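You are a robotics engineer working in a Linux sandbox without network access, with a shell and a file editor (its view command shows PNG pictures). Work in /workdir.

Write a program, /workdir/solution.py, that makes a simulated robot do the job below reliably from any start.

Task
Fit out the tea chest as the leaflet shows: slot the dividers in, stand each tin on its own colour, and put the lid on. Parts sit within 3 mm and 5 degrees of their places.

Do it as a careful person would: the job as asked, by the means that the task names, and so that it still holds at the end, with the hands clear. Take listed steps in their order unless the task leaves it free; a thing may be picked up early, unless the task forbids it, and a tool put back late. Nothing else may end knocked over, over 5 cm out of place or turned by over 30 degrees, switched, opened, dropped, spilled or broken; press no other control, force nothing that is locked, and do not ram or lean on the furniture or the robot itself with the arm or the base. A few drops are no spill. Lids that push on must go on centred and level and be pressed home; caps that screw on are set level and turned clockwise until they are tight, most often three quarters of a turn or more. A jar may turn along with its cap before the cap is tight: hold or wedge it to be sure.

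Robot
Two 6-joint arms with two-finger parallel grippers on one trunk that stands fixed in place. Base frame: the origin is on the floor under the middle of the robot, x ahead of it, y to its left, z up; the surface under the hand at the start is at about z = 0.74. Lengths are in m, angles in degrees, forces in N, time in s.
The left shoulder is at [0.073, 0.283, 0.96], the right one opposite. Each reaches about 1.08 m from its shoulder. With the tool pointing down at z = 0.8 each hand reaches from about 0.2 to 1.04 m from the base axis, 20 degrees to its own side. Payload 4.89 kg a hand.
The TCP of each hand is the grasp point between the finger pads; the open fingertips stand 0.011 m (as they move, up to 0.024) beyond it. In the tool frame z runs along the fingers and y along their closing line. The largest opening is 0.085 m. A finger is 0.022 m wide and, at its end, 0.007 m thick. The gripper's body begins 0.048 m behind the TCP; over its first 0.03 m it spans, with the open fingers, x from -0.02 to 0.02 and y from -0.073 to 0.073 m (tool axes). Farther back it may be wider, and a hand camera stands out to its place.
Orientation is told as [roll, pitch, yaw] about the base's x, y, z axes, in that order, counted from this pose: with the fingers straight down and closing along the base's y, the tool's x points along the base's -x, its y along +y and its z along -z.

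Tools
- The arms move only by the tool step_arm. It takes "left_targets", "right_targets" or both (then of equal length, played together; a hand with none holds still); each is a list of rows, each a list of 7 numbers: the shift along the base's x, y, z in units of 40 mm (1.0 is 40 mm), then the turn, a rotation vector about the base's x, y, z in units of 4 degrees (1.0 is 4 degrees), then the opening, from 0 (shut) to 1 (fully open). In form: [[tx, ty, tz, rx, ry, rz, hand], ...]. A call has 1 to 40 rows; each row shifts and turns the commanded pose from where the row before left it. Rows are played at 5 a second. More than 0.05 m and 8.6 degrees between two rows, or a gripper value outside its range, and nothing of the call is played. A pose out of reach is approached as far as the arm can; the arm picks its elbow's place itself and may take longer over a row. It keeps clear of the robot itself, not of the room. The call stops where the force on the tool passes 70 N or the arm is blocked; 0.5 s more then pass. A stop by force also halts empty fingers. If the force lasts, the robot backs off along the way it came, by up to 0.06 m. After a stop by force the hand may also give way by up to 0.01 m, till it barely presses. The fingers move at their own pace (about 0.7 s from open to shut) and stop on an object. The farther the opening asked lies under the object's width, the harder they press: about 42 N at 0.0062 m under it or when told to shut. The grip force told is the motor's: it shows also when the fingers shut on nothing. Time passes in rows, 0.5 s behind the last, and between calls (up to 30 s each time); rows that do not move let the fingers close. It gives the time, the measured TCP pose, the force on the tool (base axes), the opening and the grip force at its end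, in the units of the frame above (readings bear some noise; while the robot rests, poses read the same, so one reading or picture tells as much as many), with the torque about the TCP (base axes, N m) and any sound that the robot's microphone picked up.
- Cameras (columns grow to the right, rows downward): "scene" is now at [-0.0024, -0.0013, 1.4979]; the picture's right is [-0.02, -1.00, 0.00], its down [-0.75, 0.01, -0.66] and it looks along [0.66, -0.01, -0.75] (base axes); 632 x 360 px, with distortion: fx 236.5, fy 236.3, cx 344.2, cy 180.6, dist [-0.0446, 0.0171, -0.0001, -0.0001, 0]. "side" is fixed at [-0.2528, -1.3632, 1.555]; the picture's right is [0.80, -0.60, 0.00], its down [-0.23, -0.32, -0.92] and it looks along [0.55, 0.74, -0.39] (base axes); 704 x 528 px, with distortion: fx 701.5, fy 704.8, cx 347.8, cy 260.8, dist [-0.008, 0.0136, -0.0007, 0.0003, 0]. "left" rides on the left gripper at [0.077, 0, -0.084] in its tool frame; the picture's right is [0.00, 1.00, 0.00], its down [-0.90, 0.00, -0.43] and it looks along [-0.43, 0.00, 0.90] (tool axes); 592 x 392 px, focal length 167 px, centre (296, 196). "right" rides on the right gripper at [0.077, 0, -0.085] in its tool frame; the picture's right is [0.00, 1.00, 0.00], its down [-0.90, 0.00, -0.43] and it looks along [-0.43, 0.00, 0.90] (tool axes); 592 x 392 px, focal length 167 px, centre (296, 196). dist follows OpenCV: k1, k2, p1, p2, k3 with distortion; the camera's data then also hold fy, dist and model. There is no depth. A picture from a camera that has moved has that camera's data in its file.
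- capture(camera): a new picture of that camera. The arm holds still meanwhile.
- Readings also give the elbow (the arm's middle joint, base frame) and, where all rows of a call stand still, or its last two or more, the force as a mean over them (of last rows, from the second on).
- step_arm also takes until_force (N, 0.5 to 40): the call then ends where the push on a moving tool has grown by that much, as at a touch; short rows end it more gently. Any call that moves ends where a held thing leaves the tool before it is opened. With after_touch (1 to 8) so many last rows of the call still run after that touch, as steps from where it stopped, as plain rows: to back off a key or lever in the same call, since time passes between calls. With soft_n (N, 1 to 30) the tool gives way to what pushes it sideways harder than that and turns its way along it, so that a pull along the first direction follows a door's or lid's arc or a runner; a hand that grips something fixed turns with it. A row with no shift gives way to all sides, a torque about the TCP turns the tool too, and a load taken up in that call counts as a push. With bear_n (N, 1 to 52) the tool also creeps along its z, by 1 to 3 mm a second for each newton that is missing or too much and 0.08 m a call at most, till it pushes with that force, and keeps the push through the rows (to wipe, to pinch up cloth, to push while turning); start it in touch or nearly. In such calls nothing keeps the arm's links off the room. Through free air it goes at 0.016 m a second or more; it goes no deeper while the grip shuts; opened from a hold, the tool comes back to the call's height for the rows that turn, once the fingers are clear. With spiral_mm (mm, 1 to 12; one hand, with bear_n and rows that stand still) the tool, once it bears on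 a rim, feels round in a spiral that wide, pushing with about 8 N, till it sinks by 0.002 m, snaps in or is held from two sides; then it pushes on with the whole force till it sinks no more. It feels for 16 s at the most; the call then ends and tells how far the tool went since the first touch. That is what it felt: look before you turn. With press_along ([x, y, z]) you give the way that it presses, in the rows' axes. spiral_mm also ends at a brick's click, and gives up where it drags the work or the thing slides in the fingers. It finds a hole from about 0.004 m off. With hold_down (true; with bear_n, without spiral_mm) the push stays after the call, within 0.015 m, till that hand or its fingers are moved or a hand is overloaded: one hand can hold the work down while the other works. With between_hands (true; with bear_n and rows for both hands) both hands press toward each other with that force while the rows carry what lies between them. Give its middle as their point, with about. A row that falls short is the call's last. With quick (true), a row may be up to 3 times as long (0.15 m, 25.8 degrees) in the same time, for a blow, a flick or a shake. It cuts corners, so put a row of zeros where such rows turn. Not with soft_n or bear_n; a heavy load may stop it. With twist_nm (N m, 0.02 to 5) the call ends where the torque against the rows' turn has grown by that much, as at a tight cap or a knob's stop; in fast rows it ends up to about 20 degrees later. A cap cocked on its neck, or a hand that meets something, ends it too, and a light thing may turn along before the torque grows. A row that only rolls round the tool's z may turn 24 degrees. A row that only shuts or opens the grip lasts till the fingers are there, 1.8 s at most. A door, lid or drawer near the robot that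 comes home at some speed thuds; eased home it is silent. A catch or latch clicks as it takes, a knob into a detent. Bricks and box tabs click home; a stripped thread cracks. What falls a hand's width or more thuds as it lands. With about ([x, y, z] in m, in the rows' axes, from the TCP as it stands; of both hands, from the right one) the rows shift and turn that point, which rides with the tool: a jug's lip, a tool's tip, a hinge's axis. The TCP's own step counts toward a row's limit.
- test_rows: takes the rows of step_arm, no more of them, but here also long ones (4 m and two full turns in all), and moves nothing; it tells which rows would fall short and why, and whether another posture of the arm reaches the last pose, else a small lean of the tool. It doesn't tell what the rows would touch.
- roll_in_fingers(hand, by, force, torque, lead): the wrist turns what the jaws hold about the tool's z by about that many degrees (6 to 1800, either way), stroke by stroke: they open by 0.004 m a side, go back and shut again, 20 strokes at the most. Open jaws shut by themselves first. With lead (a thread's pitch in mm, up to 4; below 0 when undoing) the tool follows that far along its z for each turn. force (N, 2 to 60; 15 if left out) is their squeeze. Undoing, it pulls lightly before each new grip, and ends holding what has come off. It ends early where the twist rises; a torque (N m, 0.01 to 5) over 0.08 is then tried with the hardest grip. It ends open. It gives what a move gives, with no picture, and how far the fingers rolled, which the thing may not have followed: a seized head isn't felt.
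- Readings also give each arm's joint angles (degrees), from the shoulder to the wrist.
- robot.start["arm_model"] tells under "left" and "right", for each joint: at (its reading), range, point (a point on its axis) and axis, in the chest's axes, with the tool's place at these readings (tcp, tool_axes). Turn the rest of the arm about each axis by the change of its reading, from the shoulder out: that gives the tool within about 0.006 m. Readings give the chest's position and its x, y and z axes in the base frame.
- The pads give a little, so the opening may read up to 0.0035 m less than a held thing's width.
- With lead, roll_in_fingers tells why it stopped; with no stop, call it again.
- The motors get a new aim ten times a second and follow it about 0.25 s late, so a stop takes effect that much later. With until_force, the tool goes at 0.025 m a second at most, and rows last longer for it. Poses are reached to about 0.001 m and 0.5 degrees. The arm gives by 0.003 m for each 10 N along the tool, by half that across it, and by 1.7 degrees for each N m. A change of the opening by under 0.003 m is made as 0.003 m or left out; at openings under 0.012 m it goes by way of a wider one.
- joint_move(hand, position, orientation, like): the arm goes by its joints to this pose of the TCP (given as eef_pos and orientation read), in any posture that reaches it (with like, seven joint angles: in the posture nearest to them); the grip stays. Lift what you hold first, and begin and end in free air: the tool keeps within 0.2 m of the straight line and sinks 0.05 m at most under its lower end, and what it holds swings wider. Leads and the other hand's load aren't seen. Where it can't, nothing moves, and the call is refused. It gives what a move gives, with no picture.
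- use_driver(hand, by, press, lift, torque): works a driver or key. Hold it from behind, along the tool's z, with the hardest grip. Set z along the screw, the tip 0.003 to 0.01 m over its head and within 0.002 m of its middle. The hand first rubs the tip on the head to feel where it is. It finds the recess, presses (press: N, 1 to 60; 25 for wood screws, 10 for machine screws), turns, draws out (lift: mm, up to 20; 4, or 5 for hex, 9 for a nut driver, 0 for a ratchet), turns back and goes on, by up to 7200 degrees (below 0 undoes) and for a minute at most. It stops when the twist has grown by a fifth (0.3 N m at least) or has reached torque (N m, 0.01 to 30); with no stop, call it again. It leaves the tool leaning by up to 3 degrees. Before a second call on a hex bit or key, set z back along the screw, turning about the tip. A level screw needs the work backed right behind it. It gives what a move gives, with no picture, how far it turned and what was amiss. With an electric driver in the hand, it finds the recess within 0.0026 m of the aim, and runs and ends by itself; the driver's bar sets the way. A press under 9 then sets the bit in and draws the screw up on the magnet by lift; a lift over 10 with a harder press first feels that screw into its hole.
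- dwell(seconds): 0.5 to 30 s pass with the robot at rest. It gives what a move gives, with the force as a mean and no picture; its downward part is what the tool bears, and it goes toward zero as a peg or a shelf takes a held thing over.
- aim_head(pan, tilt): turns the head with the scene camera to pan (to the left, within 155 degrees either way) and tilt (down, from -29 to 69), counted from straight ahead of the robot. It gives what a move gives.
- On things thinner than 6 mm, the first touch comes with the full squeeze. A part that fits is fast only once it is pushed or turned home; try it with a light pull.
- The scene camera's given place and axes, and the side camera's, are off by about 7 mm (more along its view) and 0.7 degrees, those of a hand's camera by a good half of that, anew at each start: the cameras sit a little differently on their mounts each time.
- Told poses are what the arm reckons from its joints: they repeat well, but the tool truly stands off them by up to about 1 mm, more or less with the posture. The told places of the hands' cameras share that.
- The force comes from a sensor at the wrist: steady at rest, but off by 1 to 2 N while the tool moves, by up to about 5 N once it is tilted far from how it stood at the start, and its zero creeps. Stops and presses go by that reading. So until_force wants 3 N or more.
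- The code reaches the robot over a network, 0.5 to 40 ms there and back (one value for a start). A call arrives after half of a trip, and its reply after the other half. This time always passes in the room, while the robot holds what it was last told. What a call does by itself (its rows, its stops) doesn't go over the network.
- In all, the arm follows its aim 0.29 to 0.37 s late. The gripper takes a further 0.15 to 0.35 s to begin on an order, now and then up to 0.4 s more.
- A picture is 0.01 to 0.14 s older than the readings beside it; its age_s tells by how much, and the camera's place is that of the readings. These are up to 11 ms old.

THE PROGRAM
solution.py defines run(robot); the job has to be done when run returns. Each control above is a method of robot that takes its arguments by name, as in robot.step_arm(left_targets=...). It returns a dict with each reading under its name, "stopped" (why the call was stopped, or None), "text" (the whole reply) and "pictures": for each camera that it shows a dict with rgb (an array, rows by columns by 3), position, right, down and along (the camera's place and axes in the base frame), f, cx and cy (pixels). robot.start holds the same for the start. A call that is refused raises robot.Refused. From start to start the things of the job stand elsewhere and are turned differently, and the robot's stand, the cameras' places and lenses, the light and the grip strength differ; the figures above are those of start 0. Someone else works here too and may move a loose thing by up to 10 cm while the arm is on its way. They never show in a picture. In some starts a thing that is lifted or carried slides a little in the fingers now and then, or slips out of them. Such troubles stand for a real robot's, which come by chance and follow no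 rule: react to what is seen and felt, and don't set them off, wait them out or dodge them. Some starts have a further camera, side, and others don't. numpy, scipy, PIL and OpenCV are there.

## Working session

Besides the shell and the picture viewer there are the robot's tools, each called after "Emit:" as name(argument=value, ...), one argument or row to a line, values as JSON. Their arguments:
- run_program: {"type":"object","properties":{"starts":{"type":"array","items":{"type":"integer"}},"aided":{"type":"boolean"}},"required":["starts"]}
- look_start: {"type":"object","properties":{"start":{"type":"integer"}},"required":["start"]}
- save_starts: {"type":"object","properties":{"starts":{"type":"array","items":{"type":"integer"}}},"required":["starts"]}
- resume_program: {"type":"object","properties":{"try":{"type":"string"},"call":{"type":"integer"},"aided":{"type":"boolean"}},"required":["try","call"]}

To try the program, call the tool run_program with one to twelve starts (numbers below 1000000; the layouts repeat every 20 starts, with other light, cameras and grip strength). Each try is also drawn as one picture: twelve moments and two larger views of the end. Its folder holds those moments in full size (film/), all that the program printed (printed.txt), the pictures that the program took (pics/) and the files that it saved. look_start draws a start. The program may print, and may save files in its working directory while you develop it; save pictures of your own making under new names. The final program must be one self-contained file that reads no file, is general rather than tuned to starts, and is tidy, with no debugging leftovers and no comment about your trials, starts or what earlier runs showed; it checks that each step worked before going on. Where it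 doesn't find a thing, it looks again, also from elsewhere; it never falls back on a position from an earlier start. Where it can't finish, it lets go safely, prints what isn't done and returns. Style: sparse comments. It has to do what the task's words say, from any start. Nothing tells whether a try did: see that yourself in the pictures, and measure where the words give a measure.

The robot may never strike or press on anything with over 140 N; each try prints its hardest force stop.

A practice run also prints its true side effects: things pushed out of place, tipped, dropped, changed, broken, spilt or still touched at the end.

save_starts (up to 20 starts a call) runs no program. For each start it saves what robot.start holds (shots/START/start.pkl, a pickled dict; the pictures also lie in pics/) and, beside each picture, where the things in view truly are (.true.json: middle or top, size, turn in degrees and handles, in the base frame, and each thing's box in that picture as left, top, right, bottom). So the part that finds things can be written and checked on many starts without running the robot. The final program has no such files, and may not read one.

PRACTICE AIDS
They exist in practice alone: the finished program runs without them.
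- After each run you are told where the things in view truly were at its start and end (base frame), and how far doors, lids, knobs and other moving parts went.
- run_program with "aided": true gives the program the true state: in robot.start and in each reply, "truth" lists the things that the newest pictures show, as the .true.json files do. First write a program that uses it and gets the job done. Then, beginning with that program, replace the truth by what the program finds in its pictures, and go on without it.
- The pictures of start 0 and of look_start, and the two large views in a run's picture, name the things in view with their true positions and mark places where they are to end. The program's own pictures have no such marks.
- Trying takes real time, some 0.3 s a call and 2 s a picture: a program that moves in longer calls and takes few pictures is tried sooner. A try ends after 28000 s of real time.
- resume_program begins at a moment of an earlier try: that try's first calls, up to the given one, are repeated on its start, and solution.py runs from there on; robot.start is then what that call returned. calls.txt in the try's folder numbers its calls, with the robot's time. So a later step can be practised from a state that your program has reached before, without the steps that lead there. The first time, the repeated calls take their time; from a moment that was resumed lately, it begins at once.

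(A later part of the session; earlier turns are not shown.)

View /workdir/v/a.png

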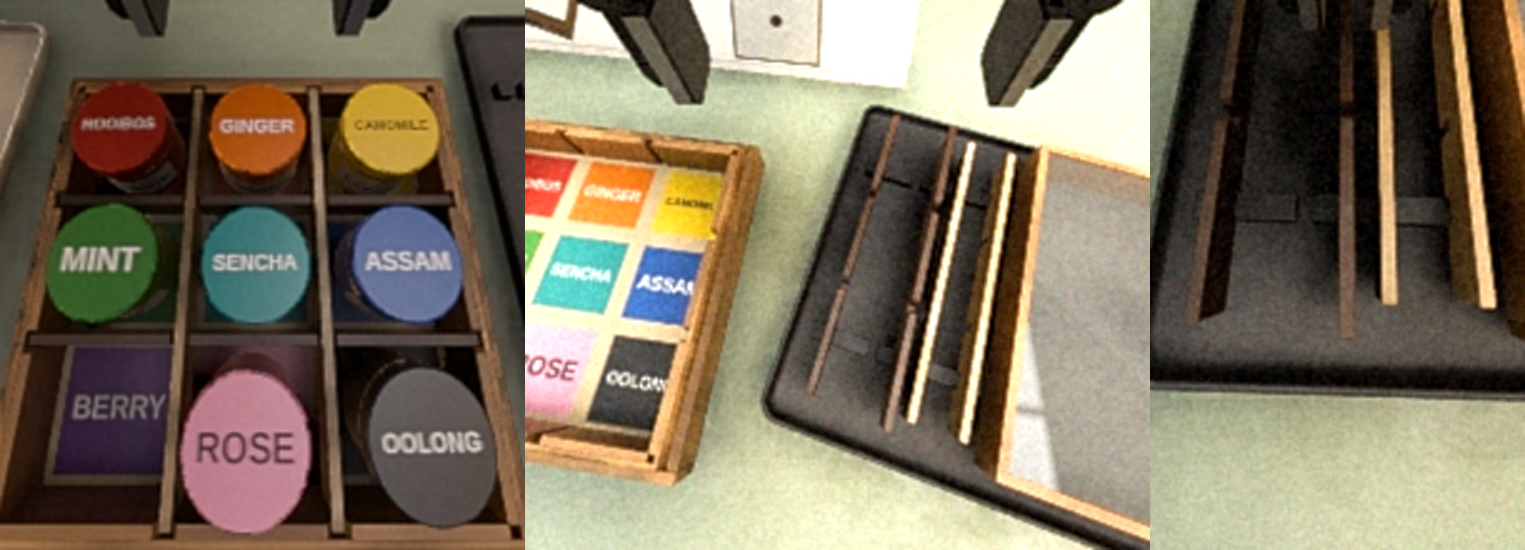

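```bash
cd /workdir && wc -l src/*.py && cat mk.sh && cat src/a_base.py src/b_pictures.py
```

```text
  137 src/a_base.py
  166 src/b_pictures.py
   92 src/c_chest.py
  102 src/d_wood.py
   80 src/e_tins.py
  119 src/g_arm.py
  580 src/h_job.py
   82 src/z_dev.py
 1358 total
cd /workdir; cat src/[a-y]_*.py src/z_dev.py > solution.py; python3 -m py_compile solution.py
"""Fits out the tea chest in the leaflet's order: long dividers, short dividers, tins row by row, lid.

Lengths are in metres and angles in degrees. A thing's pose is that of the middle of its foot.
"""
import cv2
import numpy as np
from scipy.optimize import least_squares
from scipy.spatial.transform import Rotation

TABLE_Z = 0.74
TRAY_FLOOR = 0.004

CHEST_HALF = (0.105, 0.099)
LINER_HALF = (0.091, 0.085)
LIP_HALF = (0.0995, 0.0935)
FLOOR, SHOULDER, RIM = 0.008, 0.034, 0.0426
CELL_PITCH = np.array([0.062, 0.058])
PATCH_PITCH = np.array([0.06186, 0.05783])
PATCH_HALF = (0.0254, 0.0237)

DIVIDER_LENGTH = {"long": 0.189, "short": 0.177}
DIVIDER_HEIGHT, DIVIDER_THICKNESS = 0.032, 0.004
# Kind, middle and direction of each divider in the chest's frame.
SLOTS = [("long", 0, 0.029, 0), ("long", 0, -0.029, 0), ("short", 0.031, 0, 90), ("short", -0.031, 0, 90)]

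TIN_RADIUS, TIN_HEIGHT = 0.022, 0.056
# Column, row and colour of each tea's patch, in the order of the leaflet.
TEAS = {
    "camomile": (1, 1, (140, 110, 22)),
    "ginger": (0, 1, (150, 70, 14)),
    "rooibos": (-1, 1, (112, 28, 18)),
    "assam": (1, 0, (36, 62, 104)),
    "sencha": (0, 0, (30, 88, 78)),
    "mint": (-1, 0, (46, 82, 28)),
    "oolong": (1, -1, (30, 28, 26)),
    "rose": (0, -1, (138, 82, 86)),
    "berry": (-1, -1, (56, 28, 60)),
}

LID_HALF = (0.105, 0.099)
LID_WALL, LID_HEIGHT, KNOB_TOP = 0.005, 0.039, 0.064

CREAM = np.array([150.0, 122.0, 88.0])
WOOD = np.array([132.0, 92.0, 57.0])
DIVIDER_COLOUR = {"long": np.array([66.0, 45.0, 34.0]), "short": np.array([165.0, 137.0, 108.0])}

UP = np.array([0.0, 0.0, 1.0])


class Trouble(Exception):
    """Something that keeps the job from going on."""


# ---------------------------------------------------------------- geometry

def wrap(angle, period=360):
    return (angle + period / 2) % period - period / 2


class Pose:
    """A place and an attitude. The yaw isn't wrapped, so that it tells how far a wrist is wound."""

    def __init__(self, x=0.0, y=0.0, z=0.0, yaw=0.0, pitch=0.0, roll=0.0):
        self.values = np.array([x, y, z, yaw, pitch, roll], float)
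        self.x, self.y, self.z, self.yaw, self.pitch, self.roll = self.values
        self.place = self.values[:3]
        self.axes = Rotation.from_euler("ZYX", self.values[3:], degrees=True).as_matrix()

    @staticmethod
    def of(place, axes, near_yaw):
        yaw, pitch, roll = Rotation.from_matrix(axes).as_euler("ZYX", degrees=True)
        return Pose(*place, near_yaw + wrap(yaw - near_yaw), pitch, roll)

    def __mul__(self, other):
        return Pose.of(self.world(other.place), self.axes @ other.axes, self.yaw + other.yaw)

    def __invert__(self):
        return Pose.of(self.local(np.zeros(3)), self.axes.T, -self.yaw)

    def world(self, points):
        return np.asarray(points, float) @ self.axes.T + self.place

    def local(self, points):
        return (np.asarray(points, float) - self.place) @ self.axes

    def but(self, **changes):
        return Pose(**{**dict(zip(("x", "y", "z", "yaw", "pitch", "roll"), self.values)), **changes})

    def raised(self, height):
        return self.but(z=self.z + height)

    def apart(self, other):
        return float(np.hypot(self.x - other.x, self.y - other.y))


def cell_pose(chest, tea):
    return chest * Pose(*(CELL_PITCH * TEAS[tea][:2]), FLOOR)


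def slot_pose(chest, slot):
    _, x, y, yaw = slot
    return chest * Pose(x, y, FLOOR, yaw)


def box(pose, half_x, half_y, height):
    return pose, np.array([-half_x, -half_y, 0]), np.array([half_x, half_y, height])


def divider_box(pose, kind):
    return box(pose, DIVIDER_LENGTH[kind] / 2 + 0.001, DIVIDER_THICKNESS, DIVIDER_HEIGHT + 0.001)


def tin_boxes(pose):
    return [box(pose * Pose(yaw=yaw), TIN_RADIUS + 0.001, 0.01, TIN_HEIGHT + 0.001) for yaw in (0, 45, 90, 135)]


def unblocked(eye, points, boxes):
    """Which points are seen from the eye past all the boxes."""
    clear = np.ones(len(points), bool)
    for pose, low, high in boxes:
        start = pose.local(eye)
        ray = pose.local(points) - start
        ray[np.abs(ray) < 1e-9] = 1e-9
        a, b = (low - start) / ray, (high - start) / ray
        enter, leave = np.minimum(a, b).max(1), np.maximum(a, b).min(1)
        clear &= (enter > leave) | (enter > 0.985) | (leave < 0)
    return clear


def outside(points, boxes, margin=0.0):
    """Which points lie, seen from above, beside all the boxes."""
    clear = np.ones(points.shape[:-1], bool)
    for pose, _, high in boxes:
        clear &= (np.abs(pose.local(points))[..., :2] > high[:2] + margin).any(-1)
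    return clear


# ---------------------------------------------------------------- pictures

class View:
    """A picture with its camera. mount corrects the told place: a shift and a turn in the camera's axes."""

    def __init__(self, picture, mount=(0,) * 6, gain=1.0, opening=None):
        self.picture, self.opening = picture, opening
        self.rgb = picture["rgb"].astype(np.float32) * np.float32(gain)
        self.smooth = cv2.GaussianBlur(self.rgb, (0, 0), 0.7)
        u, _, v = np.linalg.svd(np.array([picture[axis] for axis in ("right", "down", "along")], float))
        self.told_axes = u @ v
        self.remount(mount)

    def remount(self, mount):
        self.eye = np.asarray(self.picture["position"], float) + np.asarray(mount[:3]) @ self.told_axes
        self.axes = Rotation.from_rotvec(mount[3:], degrees=True).as_matrix() @ self.told_axes

    def project(self, points):
        picture = self.picture
        seen = (np.asarray(points, float) - self.eye) @ self.axes.T
        xy = seen[..., :2] / np.maximum(seen[..., 2:], 1e-4)
        if picture.get("dist") is not None:
            r2 = np.minimum((xy ** 2).sum(-1, keepdims=True), 3)
            xy = xy * (1 + picture["dist"][0] * r2 + picture["dist"][1] * r2 ** 2)
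        return xy * [picture["f"], picture.get("fy", picture["f"])] + [picture["cx"] - 0.5, picture["cy"] - 0.5]

    def shows(self, pixels):
        """Which pixels lie in the picture and beside the camera's own gripper."""
        height, width = self.rgb.shape[:2]
        u, v = pixels[..., 0], pixels[..., 1]
        inside = (u > 4) & (u < width - 5) & (v > 4) & (v < height - 5)
        if self.opening is None:
            return inside
        f = self.picture["f"]
        x, y = np.abs(u - self.picture["cx"]) / f, (v - self.picture["cy"]) / f
        past_tips = y < 0.04 + 0.8 * self.opening + 0.55 * np.maximum(x - 0.52, 0)
        between = (x < self.opening * 3.9 - 0.035) & (y < 0.7)
        return inside & (past_tips | between)

    def sees(self, points, boxes=()):
        return self.shows(self.project(points)) & unblocked(self.eye, points, boxes)

    def sample(self, pixels, sharp=False):
        grid = np.clip(pixels, -9, 9999).astype(np.float32).reshape(len(pixels), -1, 2)
        image = self.rgb if sharp else self.smooth
        colours = cv2.remap(image, grid[..., 0], grid[..., 1], cv2.INTER_LINEAR, borderMode=cv2.BORDER_REPLICATE)
        return colours.reshape(*pixels.shape[:-1], 3)

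    def colour(self, points, boxes=()):
        """The median colour at those of the points that are in sight, or None."""
        seen = self.sees(points, boxes)
        return np.median(self.sample(self.project(points[seen])), 0) if seen.sum() >= 3 else None

    def plan(self, middle, half, step):
        """The level plane around a pose as a map, x along the columns and y along the rows.

        Returns its points, their colours and which of them the picture shows.
        """
        axis = np.arange(-round(half / step), round(half / step) + 1) * step
        x, y = np.meshgrid(middle.x + axis, middle.y + axis)
        points = np.stack([x, y, np.full_like(x, middle.z)], -1)
        pixels = self.project(points)
        return points, self.sample(pixels, sharp=True), self.shows(pixels)


def tint(rgb, light=0.3):
    """Colour features that depend little on shade."""
    logs = np.log(np.asarray(rgb, np.float32) + 8)
    return np.stack([logs[..., 0] - logs[..., 1], logs[..., 2] - logs[..., 1], light * logs.mean(-1)], -1)


def likeness(rgb, colour, spread, light=0.3):
    return np.exp(-((tint(rgb, light) - tint(colour, light)) ** 2).sum(-1) / (2 * spread ** 2))


# ---------------------------------------------------------------- edge fitting
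# An edge model is an array of rows: point, tangent, outward direction, colour step outward (zeros: any step).

def edge_line(start, end, outward, contrast=(0, 0, 0), count=9):
    start, end = np.array(start, float), np.array(end, float)
    tangent = (end - start) / np.linalg.norm(end - start)
    step = np.array(contrast, float) / max(np.linalg.norm(contrast), 1e-9)
    return np.hstack([np.linspace(start, end, count), np.tile(np.r_[tangent, outward, step], (count, 1))])


def edge_rectangle(middle, half, contrast=(0, 0, 0), count=9, part=0.8):
    sides = []
    for outward in np.array([[1.0, 0, 0], [0, 1, 0], [-1, 0, 0], [0, -1, 0]]):
        centre = middle + outward * [*half, 0]
        along = np.cross(UP, outward) * [*half, 0] * part
        sides.append(edge_line(centre - along, centre + along, outward, contrast, count))
    return np.vstack(sides)


def circle(count):
    angles = np.arange(count) * 2 * np.pi / count
    return np.c_[np.cos(angles), np.sin(angles), np.zeros(count)]


def edge_circle(radius, height, count=72):
    outward = circle(count)
    return np.hstack([radius * outward + height * UP, np.cross(UP, outward), outward, 0 * outward])


class Sighting:
    """Where a picture shows the edges of a model, looked for within reach pixels of the given pose."""

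    def __init__(self, view, edges, pose, reach, boxes=()):
        edges = edges[view.sees(pose.world(edges[:, :3]), boxes)]
        points = pose.world(edges[:, :3])
        pixels = view.project(points)
        self.view, self.expected = view, len(edges)
        self.edges, self.pixels, self.normals = edges, pixels, pixels
        if not self.expected:
            return
        along, outward = (view.project(points + 1e-4 * edges[:, k:k + 3] @ pose.axes.T) - pixels for k in (3, 6))
        along /= np.linalg.norm(along, axis=1, keepdims=True) + 1e-12
        normals = along[:, ::-1] * [1, -1]
        normals *= np.sign((normals * outward).sum(1, keepdims=True))
        offsets = np.arange(-reach - 0.75, reach + 0.76, 0.25)
        line = pixels[:, None] + offsets[:, None] * normals[:, None]
        profile = sum(view.sample(line + shift * along[:, None]) for shift in (-1, 0, 1)) / 3
        slope, offsets = profile[:, 6:] - profile[:, :-6], offsets[3:-3]
        signed = (slope * edges[:, None, 9:]).sum(-1)
        strength = np.where(edges[:, 9:].any(1)[:, None], signed, np.linalg.norm(slope, axis=-1))
        peaks = np.zeros_like(strength)
        middle = strength[:, 1:-1]
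        peaks[:, 1:-1] = middle * (middle >= strength[:, :-2]) * (middle >= strength[:, 2:])
        best = (peaks * (1 - 0.5 * (offsets / reach) ** 2)).argmax(1)
        top = peaks[np.arange(len(best)), best]
        weight = np.clip(strength - 0.7 * top[:, None], 0, None) * (np.abs(offsets - offsets[best, None]) < 1.6)
        shift = (weight * offsets).sum(1) / (weight.sum(1) + 1e-9)
        found = top > 3
        self.edges, self.normals = edges[found], normals[found]
        self.pixels = (pixels + shift[:, None] * normals)[found]

    def misses(self, pose):
        return ((self.view.project(pose.world(self.edges[:, :3])) - self.pixels) * self.normals).sum(1)

    def support(self, pose):
        return (np.abs(self.misses(pose)) < 0.8).sum() / max(self.expected, 1)


def fit_pose(views, model, pose, free=("x", "y", "yaw"), reaches=(6, 4, 2.5, 2.5)):
    """Fits the free parts of a pose, in its own axes. model(pose) gives edges and the boxes that may hide them.

    Returns the pose and the share of its visible edges that the pictures bear out.
    """
    unit = np.array([0.001 if name in ("x", "y", "z") else 0.5 for name in free])

    def shifted(change):
        return pose * Pose(**dict(zip(free, change * unit)))

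    def misses(change):
        trial = shifted(change)
        return np.concatenate([sighting.misses(trial) for sighting in sightings] + [0.02 * change])

    for reach in reaches:
        edges, boxes = model(pose)
        sightings = [Sighting(view, edges, pose, reach, boxes) for view in views]
        if sum(len(sighting.edges) for sighting in sightings) < 10:
            return pose, 0.0
        pose = shifted(least_squares(misses, np.zeros(len(free)), loss="cauchy", f_scale=reach / 6).x)
    return pose, min(sighting.support(pose) for sighting in sightings)
```

```bash
cd /workdir && cat src/c_chest.py src/d_wood.py
```

```text
# ---------------------------------------------------------------- the chest

def chest_boxes(chest, slots=(), teas=()):
    boxes = []
    for axis, yaw in ((0, 0), (1, 90), (0, 180), (1, 270)):
        inner, outer = LINER_HALF[axis] - 0.0005, LIP_HALF[axis] - 0.001
        wall = chest * Pose(yaw=yaw) * Pose((inner + outer) / 2)
        boxes.append(box(wall, (outer - inner) / 2, LIP_HALF[1 - axis], RIM))
    boxes += [divider_box(slot_pose(chest, slot), slot[0]) for slot in slots]
    return boxes + [part for tea in teas for part in tin_boxes(cell_pose(chest, tea))]


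def chest_model(slots=(), teas=(), others=()):
    """The chest with these slots and cells filled; others are further boxes in the way."""
    parts = [edge_rectangle(np.r_[PATCH_PITCH * (column, row), FLOOR], PATCH_HALF, CREAM - colour, 7)
             for tea, (column, row, colour) in TEAS.items() if tea not in teas]
    if slots:
        parts.append(edge_rectangle(UP * RIM, LINER_HALF, count=36, part=0.93))
        parts.append(edge_rectangle(UP * SHOULDER, CHEST_HALF, count=24, part=0.93))
    edges = np.vstack(parts)
    return lambda pose: (edges, chest_boxes(pose, slots, teas) + list(others))


def chest_probes(teas):
    """Points of the chest and the colours that they show from above."""
    probes = []
    for tea, (column, row, colour) in TEAS.items():
        z, spread = (FLOOR + TIN_HEIGHT, 0.011) if tea in teas else (FLOOR, 0.014)
        probes += [(*(CELL_PITCH * (column, row) + (dx, dy)), z, *tint(colour))
                   for dx in (-spread, spread) for dy in (-spread, spread)]
    rim = edge_rectangle(UP * RIM, np.add(LINER_HALF, 0.005), count=5)
    return np.array(probes + [(*point, *tint(WOOD)) for point in rim[:, :3]])


def correlation(seen, expected, weight):
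    """Normalised correlation over the first axis, each colour feature about its own mean."""
    count = weight.sum(0) + 1e-6
    seen, expected = (weight * (a - (weight * a).sum(0) / count) for a in (seen, expected))
    energy = ((seen ** 2).sum((0, -1)) + 0.3) * ((expected ** 2).sum((0, -1)) + 0.3)
    return (seen * expected).sum((0, -1)) / np.sqrt(energy)


def search_chest(view, near, half, teas=(), yaws=np.arange(-180, 180, 10), step=0.006):
    """The pose at which the picture is most like the chest, and how like it is."""
    probes, margin = chest_probes(teas), int(0.15 / step)
    maps = {}
    for z in set(probes[:, 2]):
        points, rgb, valid = view.plan(near.raised(z), half + margin * step, step)
        maps[z] = tint(cv2.blur(rgb, (3, 3))), valid[..., None].astype(np.float32)
    size = len(points) - 2 * margin
    best, best_score = near, -1
    for yaw in yaws:
        corners = np.round(Pose(yaw=yaw).world(probes[:, :3]) / step).astype(int) + margin
        seen, weight = (np.array([maps[z][k][row:row + size, column:column + size]
                                  for z, (column, row, _) in zip(probes[:, 2], corners)]) for k in (0, 1))
        score = correlation(seen, probes[:, None, None, 3:].astype(np.float32), weight)
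        score *= np.minimum(weight.mean((0, -1)) / 0.6, 1)
        row, column = np.unravel_index(score.argmax(), score.shape)
        if score[row, column] > best_score:
            best, best_score = Pose(*points[row + margin, column + margin, :2], near.z, yaw), score[row, column]
    if step > 0.003:
        return search_chest(view, best, 0.012, teas, best.yaw + np.arange(-10, 11, 2), 0.002)
    return best, float(best_score)


def calibrate(views, chests):
    """The camera's mount and the chest's pose that agree with several views of the empty chest."""
    model, state = chest_model(), np.r_[np.zeros(6), chests[-1].values[:4]]
    unit = np.array([0.001] * 3 + [0.2] * 3 + [0.001] * 3 + [0.5])

    def misses(change):
        trial = state + change * unit
        for view in views:
            view.remount(trial[:6])
        return np.concatenate([sighting.misses(Pose(*trial[6:])) for sighting in sightings])

    for _ in range(3):
        sightings = [Sighting(view, model(chest)[0], chest, 2.5, chest_boxes(chest))
                     for view, chest in zip(views, chests)]
        state = state + unit * least_squares(misses, np.zeros(10), loss="cauchy", f_scale=0.5).x
        misses(np.zeros(10))
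        chests = [Pose(*state[6:])] * len(views)
    return state[:6], chests[0], min(sighting.support(chests[0]) for sighting in sightings)


def white_balance(views, chest):
    """The gains that bring the lines between the patches to their nominal colour."""
    lines = chest.world(edge_rectangle(UP * FLOOR, CELL_PITCH / 2, count=15, part=2)[:, :3])
    colours = [view.colour(lines, chest_boxes(chest)) for view in views]
    return CREAM / np.median([colour for colour in colours if colour is not None], 0)


# ---------------------------------------------------------------- dividers, lid and wall

def ridges(rgb, colour, step):
    """How much each place of a map looks like a narrow strip of wood of this colour."""
    rgb = cv2.GaussianBlur(rgb, (0, 0), 0.001 / step)
    warmth = np.maximum(rgb[..., 0] - 0.8 * rgb[..., 2], 0)
    disc = cv2.getStructuringElement(cv2.MORPH_ELLIPSE, (int(0.012 / step) | 1,) * 2)
    above = cv2.morphologyEx(warmth, cv2.MORPH_TOPHAT, disc)
    crest = np.clip(4 * warmth / (cv2.dilate(warmth, disc) + 1) - 2.4, 0, 1)
    return np.minimum(above / (warmth + 16) / 0.25, 1) * crest * likeness(rgb, colour, 0.25)


def sweep(feature, points, lines, yaws, step, allowed):
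    """The best pose on a map for a figure of weighted lines (start, end, weight), and its score."""
    radius = int(0.16 / step)
    dots = np.vstack([np.c_[np.linspace(start, end, 150), np.full(150, weight / 150)] for start, end, weight in lines])
    best, best_score = None, -np.inf
    for yaw in yaws:
        kernel = np.zeros((2 * radius + 1,) * 2, np.float32)
        columns, rows = np.round(dots[:, :2] @ Pose(yaw=yaw).axes[:2, :2].T / step).astype(int).T + radius
        np.add.at(kernel, (rows, columns), dots[:, 2])
        score = cv2.filter2D(feature.astype(np.float32), -1, kernel, borderType=cv2.BORDER_CONSTANT) * allowed
        at = np.unravel_index(score.argmax(), score.shape)
        if score[at] > best_score:
            best, best_score = Pose(*points[at], yaw), float(score[at])
    return best, best_score


def search_divider(view, kind, near, half, avoid=(), yaws=np.arange(-90, 90, 1.5), step=0.0015):
    points, rgb, valid = view.plan(near.raised(DIVIDER_HEIGHT), half + 0.1, step)
    clear = outside(points, avoid, 0.004)
    end = DIVIDER_LENGTH[kind] / 2
    lines = [((-end, 0), (end, 0), 1)]
    lines += [((side * (end + 0.002), 0), (side * (end + 0.009), 0), -0.15) for side in (-1, 1)]
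    allowed = clear & (np.abs(points - near.place)[..., :2] < half).all(-1)
    pose, score = sweep(ridges(rgb, DIVIDER_COLOUR[kind], step) * valid * clear, points, lines, yaws, step, allowed)
    return pose.raised(-DIVIDER_HEIGHT), score


def divider_model(kind, held=False):
    """The flanks of a divider's top edge."""
    end, side, top = DIVIDER_LENGTH[kind] / 2 - 0.008, DIVIDER_THICKNESS / 2, DIVIDER_HEIGHT
    fall = (0, 0, 0) if held else (-1, -0.4, 0.2) if kind == "long" else (-1, -1, -1)
    edges = np.vstack([edge_line((-end, sign * side, top), (end, sign * side, top), (0, sign, 0), fall, 50)
                       for sign in (-1, 1)])
    return lambda pose: (edges[np.abs(np.abs(edges[:, 0]) - 0.031) > 0.006], ())


def find_end(view, kind, pose, reach=0.02, step=0.00025):
    """The divider's pose, shifted along itself to where its near end shows, and how clearly it does."""
    along = np.arange(-reach - 0.01, reach + 0.01, step) - DIVIDER_LENGTH[kind] / 2
    x, y = np.meshgrid(along, [-0.004, -0.0008, 0, 0.0008, 0.004])
    pixels = view.project(pose.world(np.dstack([x, y, 0 * x + DIVIDER_HEIGHT])))
    colours = tint(view.sample(pixels) + 6, 0.5)
    strip = colours[1:4].mean(0)
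    relief = np.tanh(np.minimum(*(np.linalg.norm(strip - colours[k], axis=1) for k in (0, 4))) / 0.15)
    wide, fine = int(0.01 / step), int(0.0015 / step)
    jumps = np.zeros(len(along))
    for k in range(fine, len(along) - fine):
        jumps[k] = np.tanh(np.linalg.norm(strip[k:k + fine].mean(0) - strip[k - fine:k].mean(0)) / 0.4)
    best, best_score = 0, -1.0
    for k in np.flatnonzero(view.shows(pixels[2, wide - 2 * fine:-wide - 2 * fine])) + wide:
        rise = relief[k:k + wide].mean() - relief[k - 2 * fine:k].mean()
        score = max(jumps[k] - jumps[k + 2 * fine:k + 2 * wide].max(), 0) * rise
        if score > best_score:
            best, best_score = along[k] - step / 2 + DIVIDER_LENGTH[kind] / 2, float(score)
    return pose * Pose(best), best_score


def search_lid(view, near, half, avoid=(), step=0.002):
    points, rgb, valid = view.plan(near.raised(LID_HEIGHT), half + 0.13, step)
    clear = outside(points, avoid)
    x, y = np.subtract(LID_HALF, LID_WALL / 2)
    corners = [(x, y), (-x, y), (-x, -y), (x, -y)]
    lines = [(corners[k - 1], corners[k], 0.25) for k in range(4)]
    pose, score = sweep(ridges(rgb, WOOD, step) * valid * clear, points, lines, np.arange(-180, 0, 1.5), step, clear)
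    return pose.raised(-LID_HEIGHT), score


def lid_model(pose):
    inner = edge_rectangle(UP * LID_HEIGHT, np.subtract(LID_HALF, LID_WALL), (1, 0.3, -0.3), 30, 0.92)
    outer = edge_rectangle(UP * LID_HEIGHT, LID_HALF, (-1, -0.3, 0.1), 30, 0.92)
    return np.vstack([inner, outer]), [box(pose, 0.013, 0.013, KNOB_TOP)]


def measure_lid(view, near):
    """The lid's pose close to the given one, tilted only if it clearly is, and how well the view bears it out."""
    fits = [fit_pose([view], lid_model, near.raised(rise), ("x", "y", "z", "yaw")) for rise in (0, -0.006, 0.006)]
    level, support = max(fits, key=lambda fit: fit[1])
    tilted, tilted_support = fit_pose([view], lid_model, level, ("x", "y", "z", "yaw", "pitch", "roll"))
    return (tilted, tilted_support) if tilted_support > support + 0.12 else (level, support)


def search_wall(view, table, step=0.003):
    """Where on the left the green table ends at the wall, and how clearly it does."""
    points, rgb, valid = view.plan(Pose(0.65, 0.65, table), 0.24, step)
    redness = cv2.GaussianBlur(tint(rgb)[..., 0], (0, 0), 1)
    rise = (np.clip(redness[6:] - redness[:-6], -0.1, 0.25) * valid[3:-3]).mean(1)
    row = np.convolve(rise, np.ones(5), "same").argmax()
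    return points[row + 3, 0, 1], float(rise[row])
```

```bash
cd /workdir && cat src/e_tins.py src/g_arm.py src/z_dev.py
```

```text
# ---------------------------------------------------------------- the tins

TOP_RADIUS, TOP_EDGE = 0.0217, 0.055
GREY = np.array([1.14, 1.0, 0.86])
HUES = {"camomile": 49, "ginger": 26, "rooibos": 6, "assam": 218, "sencha": 181, "mint": 115, "rose": 345, "berry": 272}
NAME_SCALES = (0.77, 0.805)


def search_discs(view, near, half, step=0.00125):
    """The places of tins whose tops show round, on the level of a pose and around it, the clearest first."""
    points, rgb, valid = view.plan(near.raised(TIN_HEIGHT), half + TOP_RADIUS, step)
    dy, dx = np.gradient(np.log(cv2.GaussianBlur(rgb, (0, 0), 1) + 20), axis=(0, 1))
    slope = ((dx + 1j * dy) ** 2).sum(-1) * valid / ((dx ** 2 + dy ** 2).sum(-1) + 0.03 ** 2)
    radius = TOP_RADIUS / step
    axis = np.arange(-round(radius) - 2, round(radius) + 3)
    offset = axis + 1j * axis[:, None]
    ring = np.exp(-0.5 * ((np.abs(offset) - radius) / 0.6) ** 2 + 2j * np.angle(offset))
    ring /= np.abs(ring).sum()
    score = sum(cv2.filter2D(part(slope).astype(np.float32), -1, part(ring).astype(np.float32),
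                             borderType=cv2.BORDER_CONSTANT) for part in (np.real, np.imag))
    peaks = (score > 0.45) & (score >= cv2.dilate(score, (np.abs(offset) < 1.8 * radius).astype(np.uint8)))
    return [Pose(x, y, near.z) for x, y, _ in points[peaks][np.argsort(-score[peaks])]]


def teas_like(colour):
    """The teas whose tins may show this colour, each with how far it is off."""
    if colour is None:
        return {}
    hue, saturation, value = cv2.cvtColor(np.float32([[colour / GREY]]), cv2.COLOR_RGB2HSV)[0, 0]
    misses = {tea: abs(wrap(hue - HUES[tea])) / 30 for tea in HUES if saturation * value > 10}
    return {tea: miss for tea, miss in {**misses, "oolong": saturation * value / 22}.items() if miss < 1}


def top_colour(view, tin):
    return view.colour(tin.world(np.vstack([radius * circle(36) for radius in (0.015, 0.018)]) + UP * TIN_HEIGHT))


def tin_model(pose):
    return edge_circle(TOP_RADIUS, TOP_EDGE), ()


def name_points(pose, scale=1.0, margin=0):
    x, y = np.meshgrid(np.arange(-45 - margin, 46 + margin), np.arange(-15 - margin, 16 + margin))
    return pose.world(np.dstack([x, y, 0 * x]) * 0.0005 * scale)


def lettering(view, points):
    grey = np.log(view.sample(view.project(points)).mean(-1) + 20)
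    return grey - cv2.GaussianBlur(grey, (0, 0), 5)


def read_patches(views, chest):
    """The name printed on each patch, as a template for the same name on its tin."""
    names = {}
    for tea, (column, row, _) in TEAS.items():
        points = name_points(chest * Pose(*(PATCH_PITCH * (column, row)), FLOOR))
        shares = [view.sees(points[::5, ::5].reshape(-1, 3), chest_boxes(chest)).mean() for view in views]
        names[tea] = np.mean([lettering(view, points) for view, share in zip(views, shares) if share == max(shares)], 0)
    return names


def read_name(view, tin, name):
    """The tin's pose, turned as the name on its top runs, and how well that name matches."""
    def match(yaw, scale, detail=lambda image: image):
        seen = lettering(view, name_points(tin.but(yaw=yaw) * Pose(z=TIN_HEIGHT), scale, 4))
        return float(cv2.matchTemplate(detail(seen), detail(name), cv2.TM_CCOEFF_NORMED).max())

    rough = max(range(-90, 90, 6), key=lambda yaw: match(yaw, NAME_SCALES[1]))
    trials = [(rough + flip + change, scale) for flip in (0, 180) for change in range(-6, 7) for scale in NAME_SCALES]
    yaw, scale = max(trials, key=lambda trial: match(*trial) + match(*trial, lambda image: np.diff(image, axis=1)))
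    return tin.but(yaw=wrap(yaw)), match(yaw, scale)


def identify(view, tin, names):
    """The tea that a tin's colour and name tell, the tin's pose with the name's turn, and how well the name matches."""
    misses = teas_like(top_colour(view, tin))
    readings = [(tea, *read_name(view, tin, names[tea])) for tea in misses]
    return max(readings, key=lambda reading: reading[2] - 0.25 * misses[reading[0]], default=(None, tin, 0.0))


# ---------------------------------------------------------------- the arms

MAX_OPENING = 0.085
CAMERA = Pose(-0.077, 0, 0.084)
RESOLUTION = np.array([0.00045] * 3 + [0.3] * 3)


def tip_depth(opening):
    """How far the fingertips stand beyond the TCP."""
    return 0.024 - 0.013 * (opening / MAX_OPENING) ** 2.7


def eye_at(eye):
    """The pose of the hand that puts its camera at this pose."""
    return eye * ~CAMERA


class Setback(Trouble):
    """Something that another attempt may get past."""


class Slip(Setback):
    """What the hand held has left it."""


class Arm:
    def __init__(self, robot, side):
        self.robot, self.side = robot, side
        self.mount, self.gain, self.table = np.zeros(6), 1.0, TABLE_Z
        self.read(robot.start)
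        self.aim, self.asked_opening = self.pose, MAX_OPENING
        self.load = self.taken_at = None

    def read(self, reply):
        self.pose = Pose(*reply[self.side + "_eef_pos"], *reply[self.side + "_orientation"][::-1])
        self.opening = reply[self.side + "_width"]

    def path(self, stops, stride):
        """Poses from the present aim through the stops, a row apart."""
        poses = [self.aim]
        for stop in stops:
            change = stop.values - poses[-1].values
            count = max(np.linalg.norm(change[:3]) / stride, np.linalg.norm(change[3:]) / min(stride * 500, 7.5), 1)
            poses += [Pose(*values) for values in np.linspace(poses[-1].values, stop.values, int(np.ceil(count)) + 1)[1:]]
        return poses

    def play(self, poses, **options):
        """Goes through the poses; tells why it was stopped, if it was."""
        for first in range(0, len(poses) - 1, 40):
            part = poses[first:first + 41]
            rows = [[*((b.place - a.place) / 0.04).tolist(),
                     *(Rotation.from_matrix(b.axes @ a.axes.T).as_rotvec(degrees=True) / 4).tolist(),
                     self.asked_opening / MAX_OPENING] for a, b in zip(part, part[1:])]
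            reply = self.robot.step_arm(**{self.side + "_targets": rows}, **options)
            self.read(reply)
            stopped = reply["stopped"] or ""
            self.aim = self.pose if stopped else part[-1]
            if "row's line" in stopped:
                line = np.vstack([np.linspace(a.values, b.values, 20) for a, b in zip(part, part[1:])])
                gaps = (line - self.pose.values) * [1, 1, 1, 0.001, 0.001, 0.001]
                self.aim = Pose(*line[np.linalg.norm(gaps, axis=1).argmin()])
            if self.load and ("left the tool" in stopped or self.opening < self.load / 2):
                self.load = None
                raise Slip(f"a part slipped out of the {self.side} hand")
            if stopped:
                return stopped
        return None

    def move(self, *stops, stride=0.03, rest=2):
        """Goes through the stops in free air. Resting at the last, it also makes up for any drift of the aim."""
        for _ in range(3):
            stopped = self.play(self.path(stops + stops[-1:] * rest, stride))
            if stopped:
                raise Setback(f"the {self.side} arm was stopped: {stopped}")
            miss = self.pose.values - self.aim.values
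            miss[3] = wrap(miss[3])
            if np.linalg.norm(miss[:3]) > 0.006:
                self.aim = Pose(*self.aim.values + miss)
                raise Setback(f"the {self.side} arm fell short of its aim")
            if not rest:
                return
            drift = miss - np.clip(miss, -RESOLUTION, RESOLUTION)
            self.aim, stops = Pose(*self.aim.values + drift), stops[-1:]
            if (np.abs(drift) < 0.6 * RESOLUTION).all():
                return

    def feel(self, *stops, force, stride=0.004):
        """Goes slowly through the stops until it meets this force; tells whether it did."""
        return bool(self.play(self.path(stops, stride), until_force=force))

    def travel(self, stop, height, stride=0.03):
        """Goes to a pose, crossing over at no less than this height."""
        stops = [stop]
        if stop.apart(self.aim) > 0.012 or abs(stop.yaw - self.aim.yaw) > 8:
            if stop.z < height:
                stops.insert(0, stop.but(z=height))
            if self.aim.z < height - 0.003:
                stops.insert(0, self.aim.but(z=height))
        self.move(*stops, stride=stride)

    def set_opening(self, opening):
        self.asked_opening, self.load = float(opening), None
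        self.play([self.aim] * 4)

    def grip(self, width, tolerance):
        """Shuts the fingers; tells whether they hold something of this width, and opens them again if not."""
        before = self.asked_opening
        self.set_opening(0)
        if abs(self.opening - width) > tolerance:
            self.set_opening(before)
            return False
        self.load, self.taken_at = self.opening, self.aim
        return True

    def look(self):
        picture = self.robot.capture(camera=self.side)["pictures"][self.side]
        return View(picture, self.mount, self.gain, self.opening)




# ======================= practice only =======================
import pickle as _pickle, traceback as _tb, time as _time
np.set_printoptions(precision=4, suppress=True, linewidth=200)
Pose.__repr__ = lambda p: "<%.1f %.1f %.1f | %.1f %.1f %.1f>" % (*(p.place * 1000), *p.values[3:])
_S = dict(views=[], n=0, truth={}, t=0, last=None, tag=('calib',), out=[], multi={})
def _p(*a):
    _S['out'].append(' '.join(str(x) for x in a))
def log(*a):
    _p(f"[{_S['n']} {_S['t']:.0f}s]", *[round(float(x), 4) if isinstance(x, (float, np.floating)) else x for x in a])
def tag(*a):
    _S['tag'] = a
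def truth(name):
    ts = [t for k, v in _S['multi'].items() if k.startswith(name) or k.endswith(name) for t in v]
    return [Pose(*t['centre'][:2], t['foot_top_z'][0], t['yaw']) for t in ts]
class _Spy:
    def __init__(s, r): s._r, s.start, s.Refused = r, r.start, r.Refused; s._truth(r.start)
    def _truth(s, o):
        ts = o.get('truth') or []
        for k in {t['name'] for t in ts}:
            _S['multi'][k] = [t for t in ts if t['name'] == k]
        for t in ts:
            k = t['name']; v = (t['centre'], t['yaw'], t['tilt'])
            olds = _S['truth'].setdefault(k, [])
            if any(np.linalg.norm(np.subtract(old[0], v[0])) < 0.0018 and abs(old[1] - v[1]) < 2 for old in olds): continue
            if _S['n']: _p('      TRUTH', k, v)
            if 'divider' not in k: olds.clear()
            olds.append(v)
        if ts: _S['last'] = ts
    def __getattr__(s, name):
        def call(**kw):
            o = getattr(s._r, name)(**kw); _S['n'] += 1; _S['t'] = o.get('time_s', _S['t'])
            if name == 'step_arm':
                h = 'left' if 'left_targets' in kw else 'right'
                known = ('time_s', 'left_', 'right_', 'chest', 'head', 'stops so far', 'left joints allow', 'right joints allow')
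                extra = [l[:230].replace('the force on the tool changed by as much as was asked; the commanded pose now lies on the row\'s line, as far along as the tool got', 'TOUCH') for l in o['text'].split('\n') if not l.startswith(known)]
                _p(f"   {_S['n']} {h[0]} {len(kw[h+'_targets'])}r", o[h+'_eef_pos'], o[h+'_orientation'], 'w', o[h+'_width'], o[h+'_gripper_force'], 'F', o[h+'_wrist_force'], o[h+'_wrist_torque'], *extra)
            s._truth(o)
            return o
        return call
_look = Arm.look
def _look2(self):
    v = _look(self)
    name = f"w{_S['n']:03d}_{self.side[0]}.png"
    cv2.imwrite(name, v.picture['rgb'][..., ::-1])
    _S['views'].append(dict(n=_S['n'], file=name, side=self.side, picture={k: x for k, x in v.picture.items() if k != 'rgb'}, mount=self.mount, gain=self.gain, opening=self.opening, pose=self.pose.values, truth=_S['last'], tag=_S['tag']))
    return v
Arm.look = _look2
_run = run
def run(robot):
    t0 = _time.process_time()
    try: _run(_Spy(robot))
    except Exception: _p(_tb.format_exc()); print(_tb.format_exc().strip().split('\n')[-1][:150])
    finally:
        _pickle.dump(_S['views'], open('views.pkl', 'wb'))
        open('log.txt', 'w').write('\n'.join(_S['out']) + '\n')
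        print('END calls', _S['n'], 'cpu', round(_time.process_time() - t0))
_play = Arm.play
def _play2(self, poses, **k):
    r = _play(self, poses, **k)
    d = (self.pose.values - self.aim.values) * [1000, 1000, 1000, 1, 1, 1]; d[3] = wrap(d[3])
    for i in range(len(_S['out']) - 1, -1, -1):
        if _S['out'][i].startswith(f"   {_S['n']} "): _S['out'][i] += ' ERR ' + ' '.join('%.1f' % a for a in d); break
    return r
Arm.play = _play2

def _inhand(arm):
    best = None
    for t in _S['last'] or []:
        if any(w in t['name'] for w in ('tin', 'divider', 'lid')):
            p = ~arm.pose * Pose(*t['centre'], t['yaw'])
            if np.linalg.norm(p.place) < 0.07 and (best is None or np.linalg.norm(p.place) < np.linalg.norm(best[0].place)): best = p, t
    return best
_play3 = Arm.play
def _play4(self, poses, **k):
    r = _play3(self, poses, **k)
    if self.asked_opening == 0:
        b = _inhand(self)
        _p('        HELD', b and (b[1]['name'], b[0], 'tilt', b[1]['tilt']))
    return r
Arm.play = _play4
```

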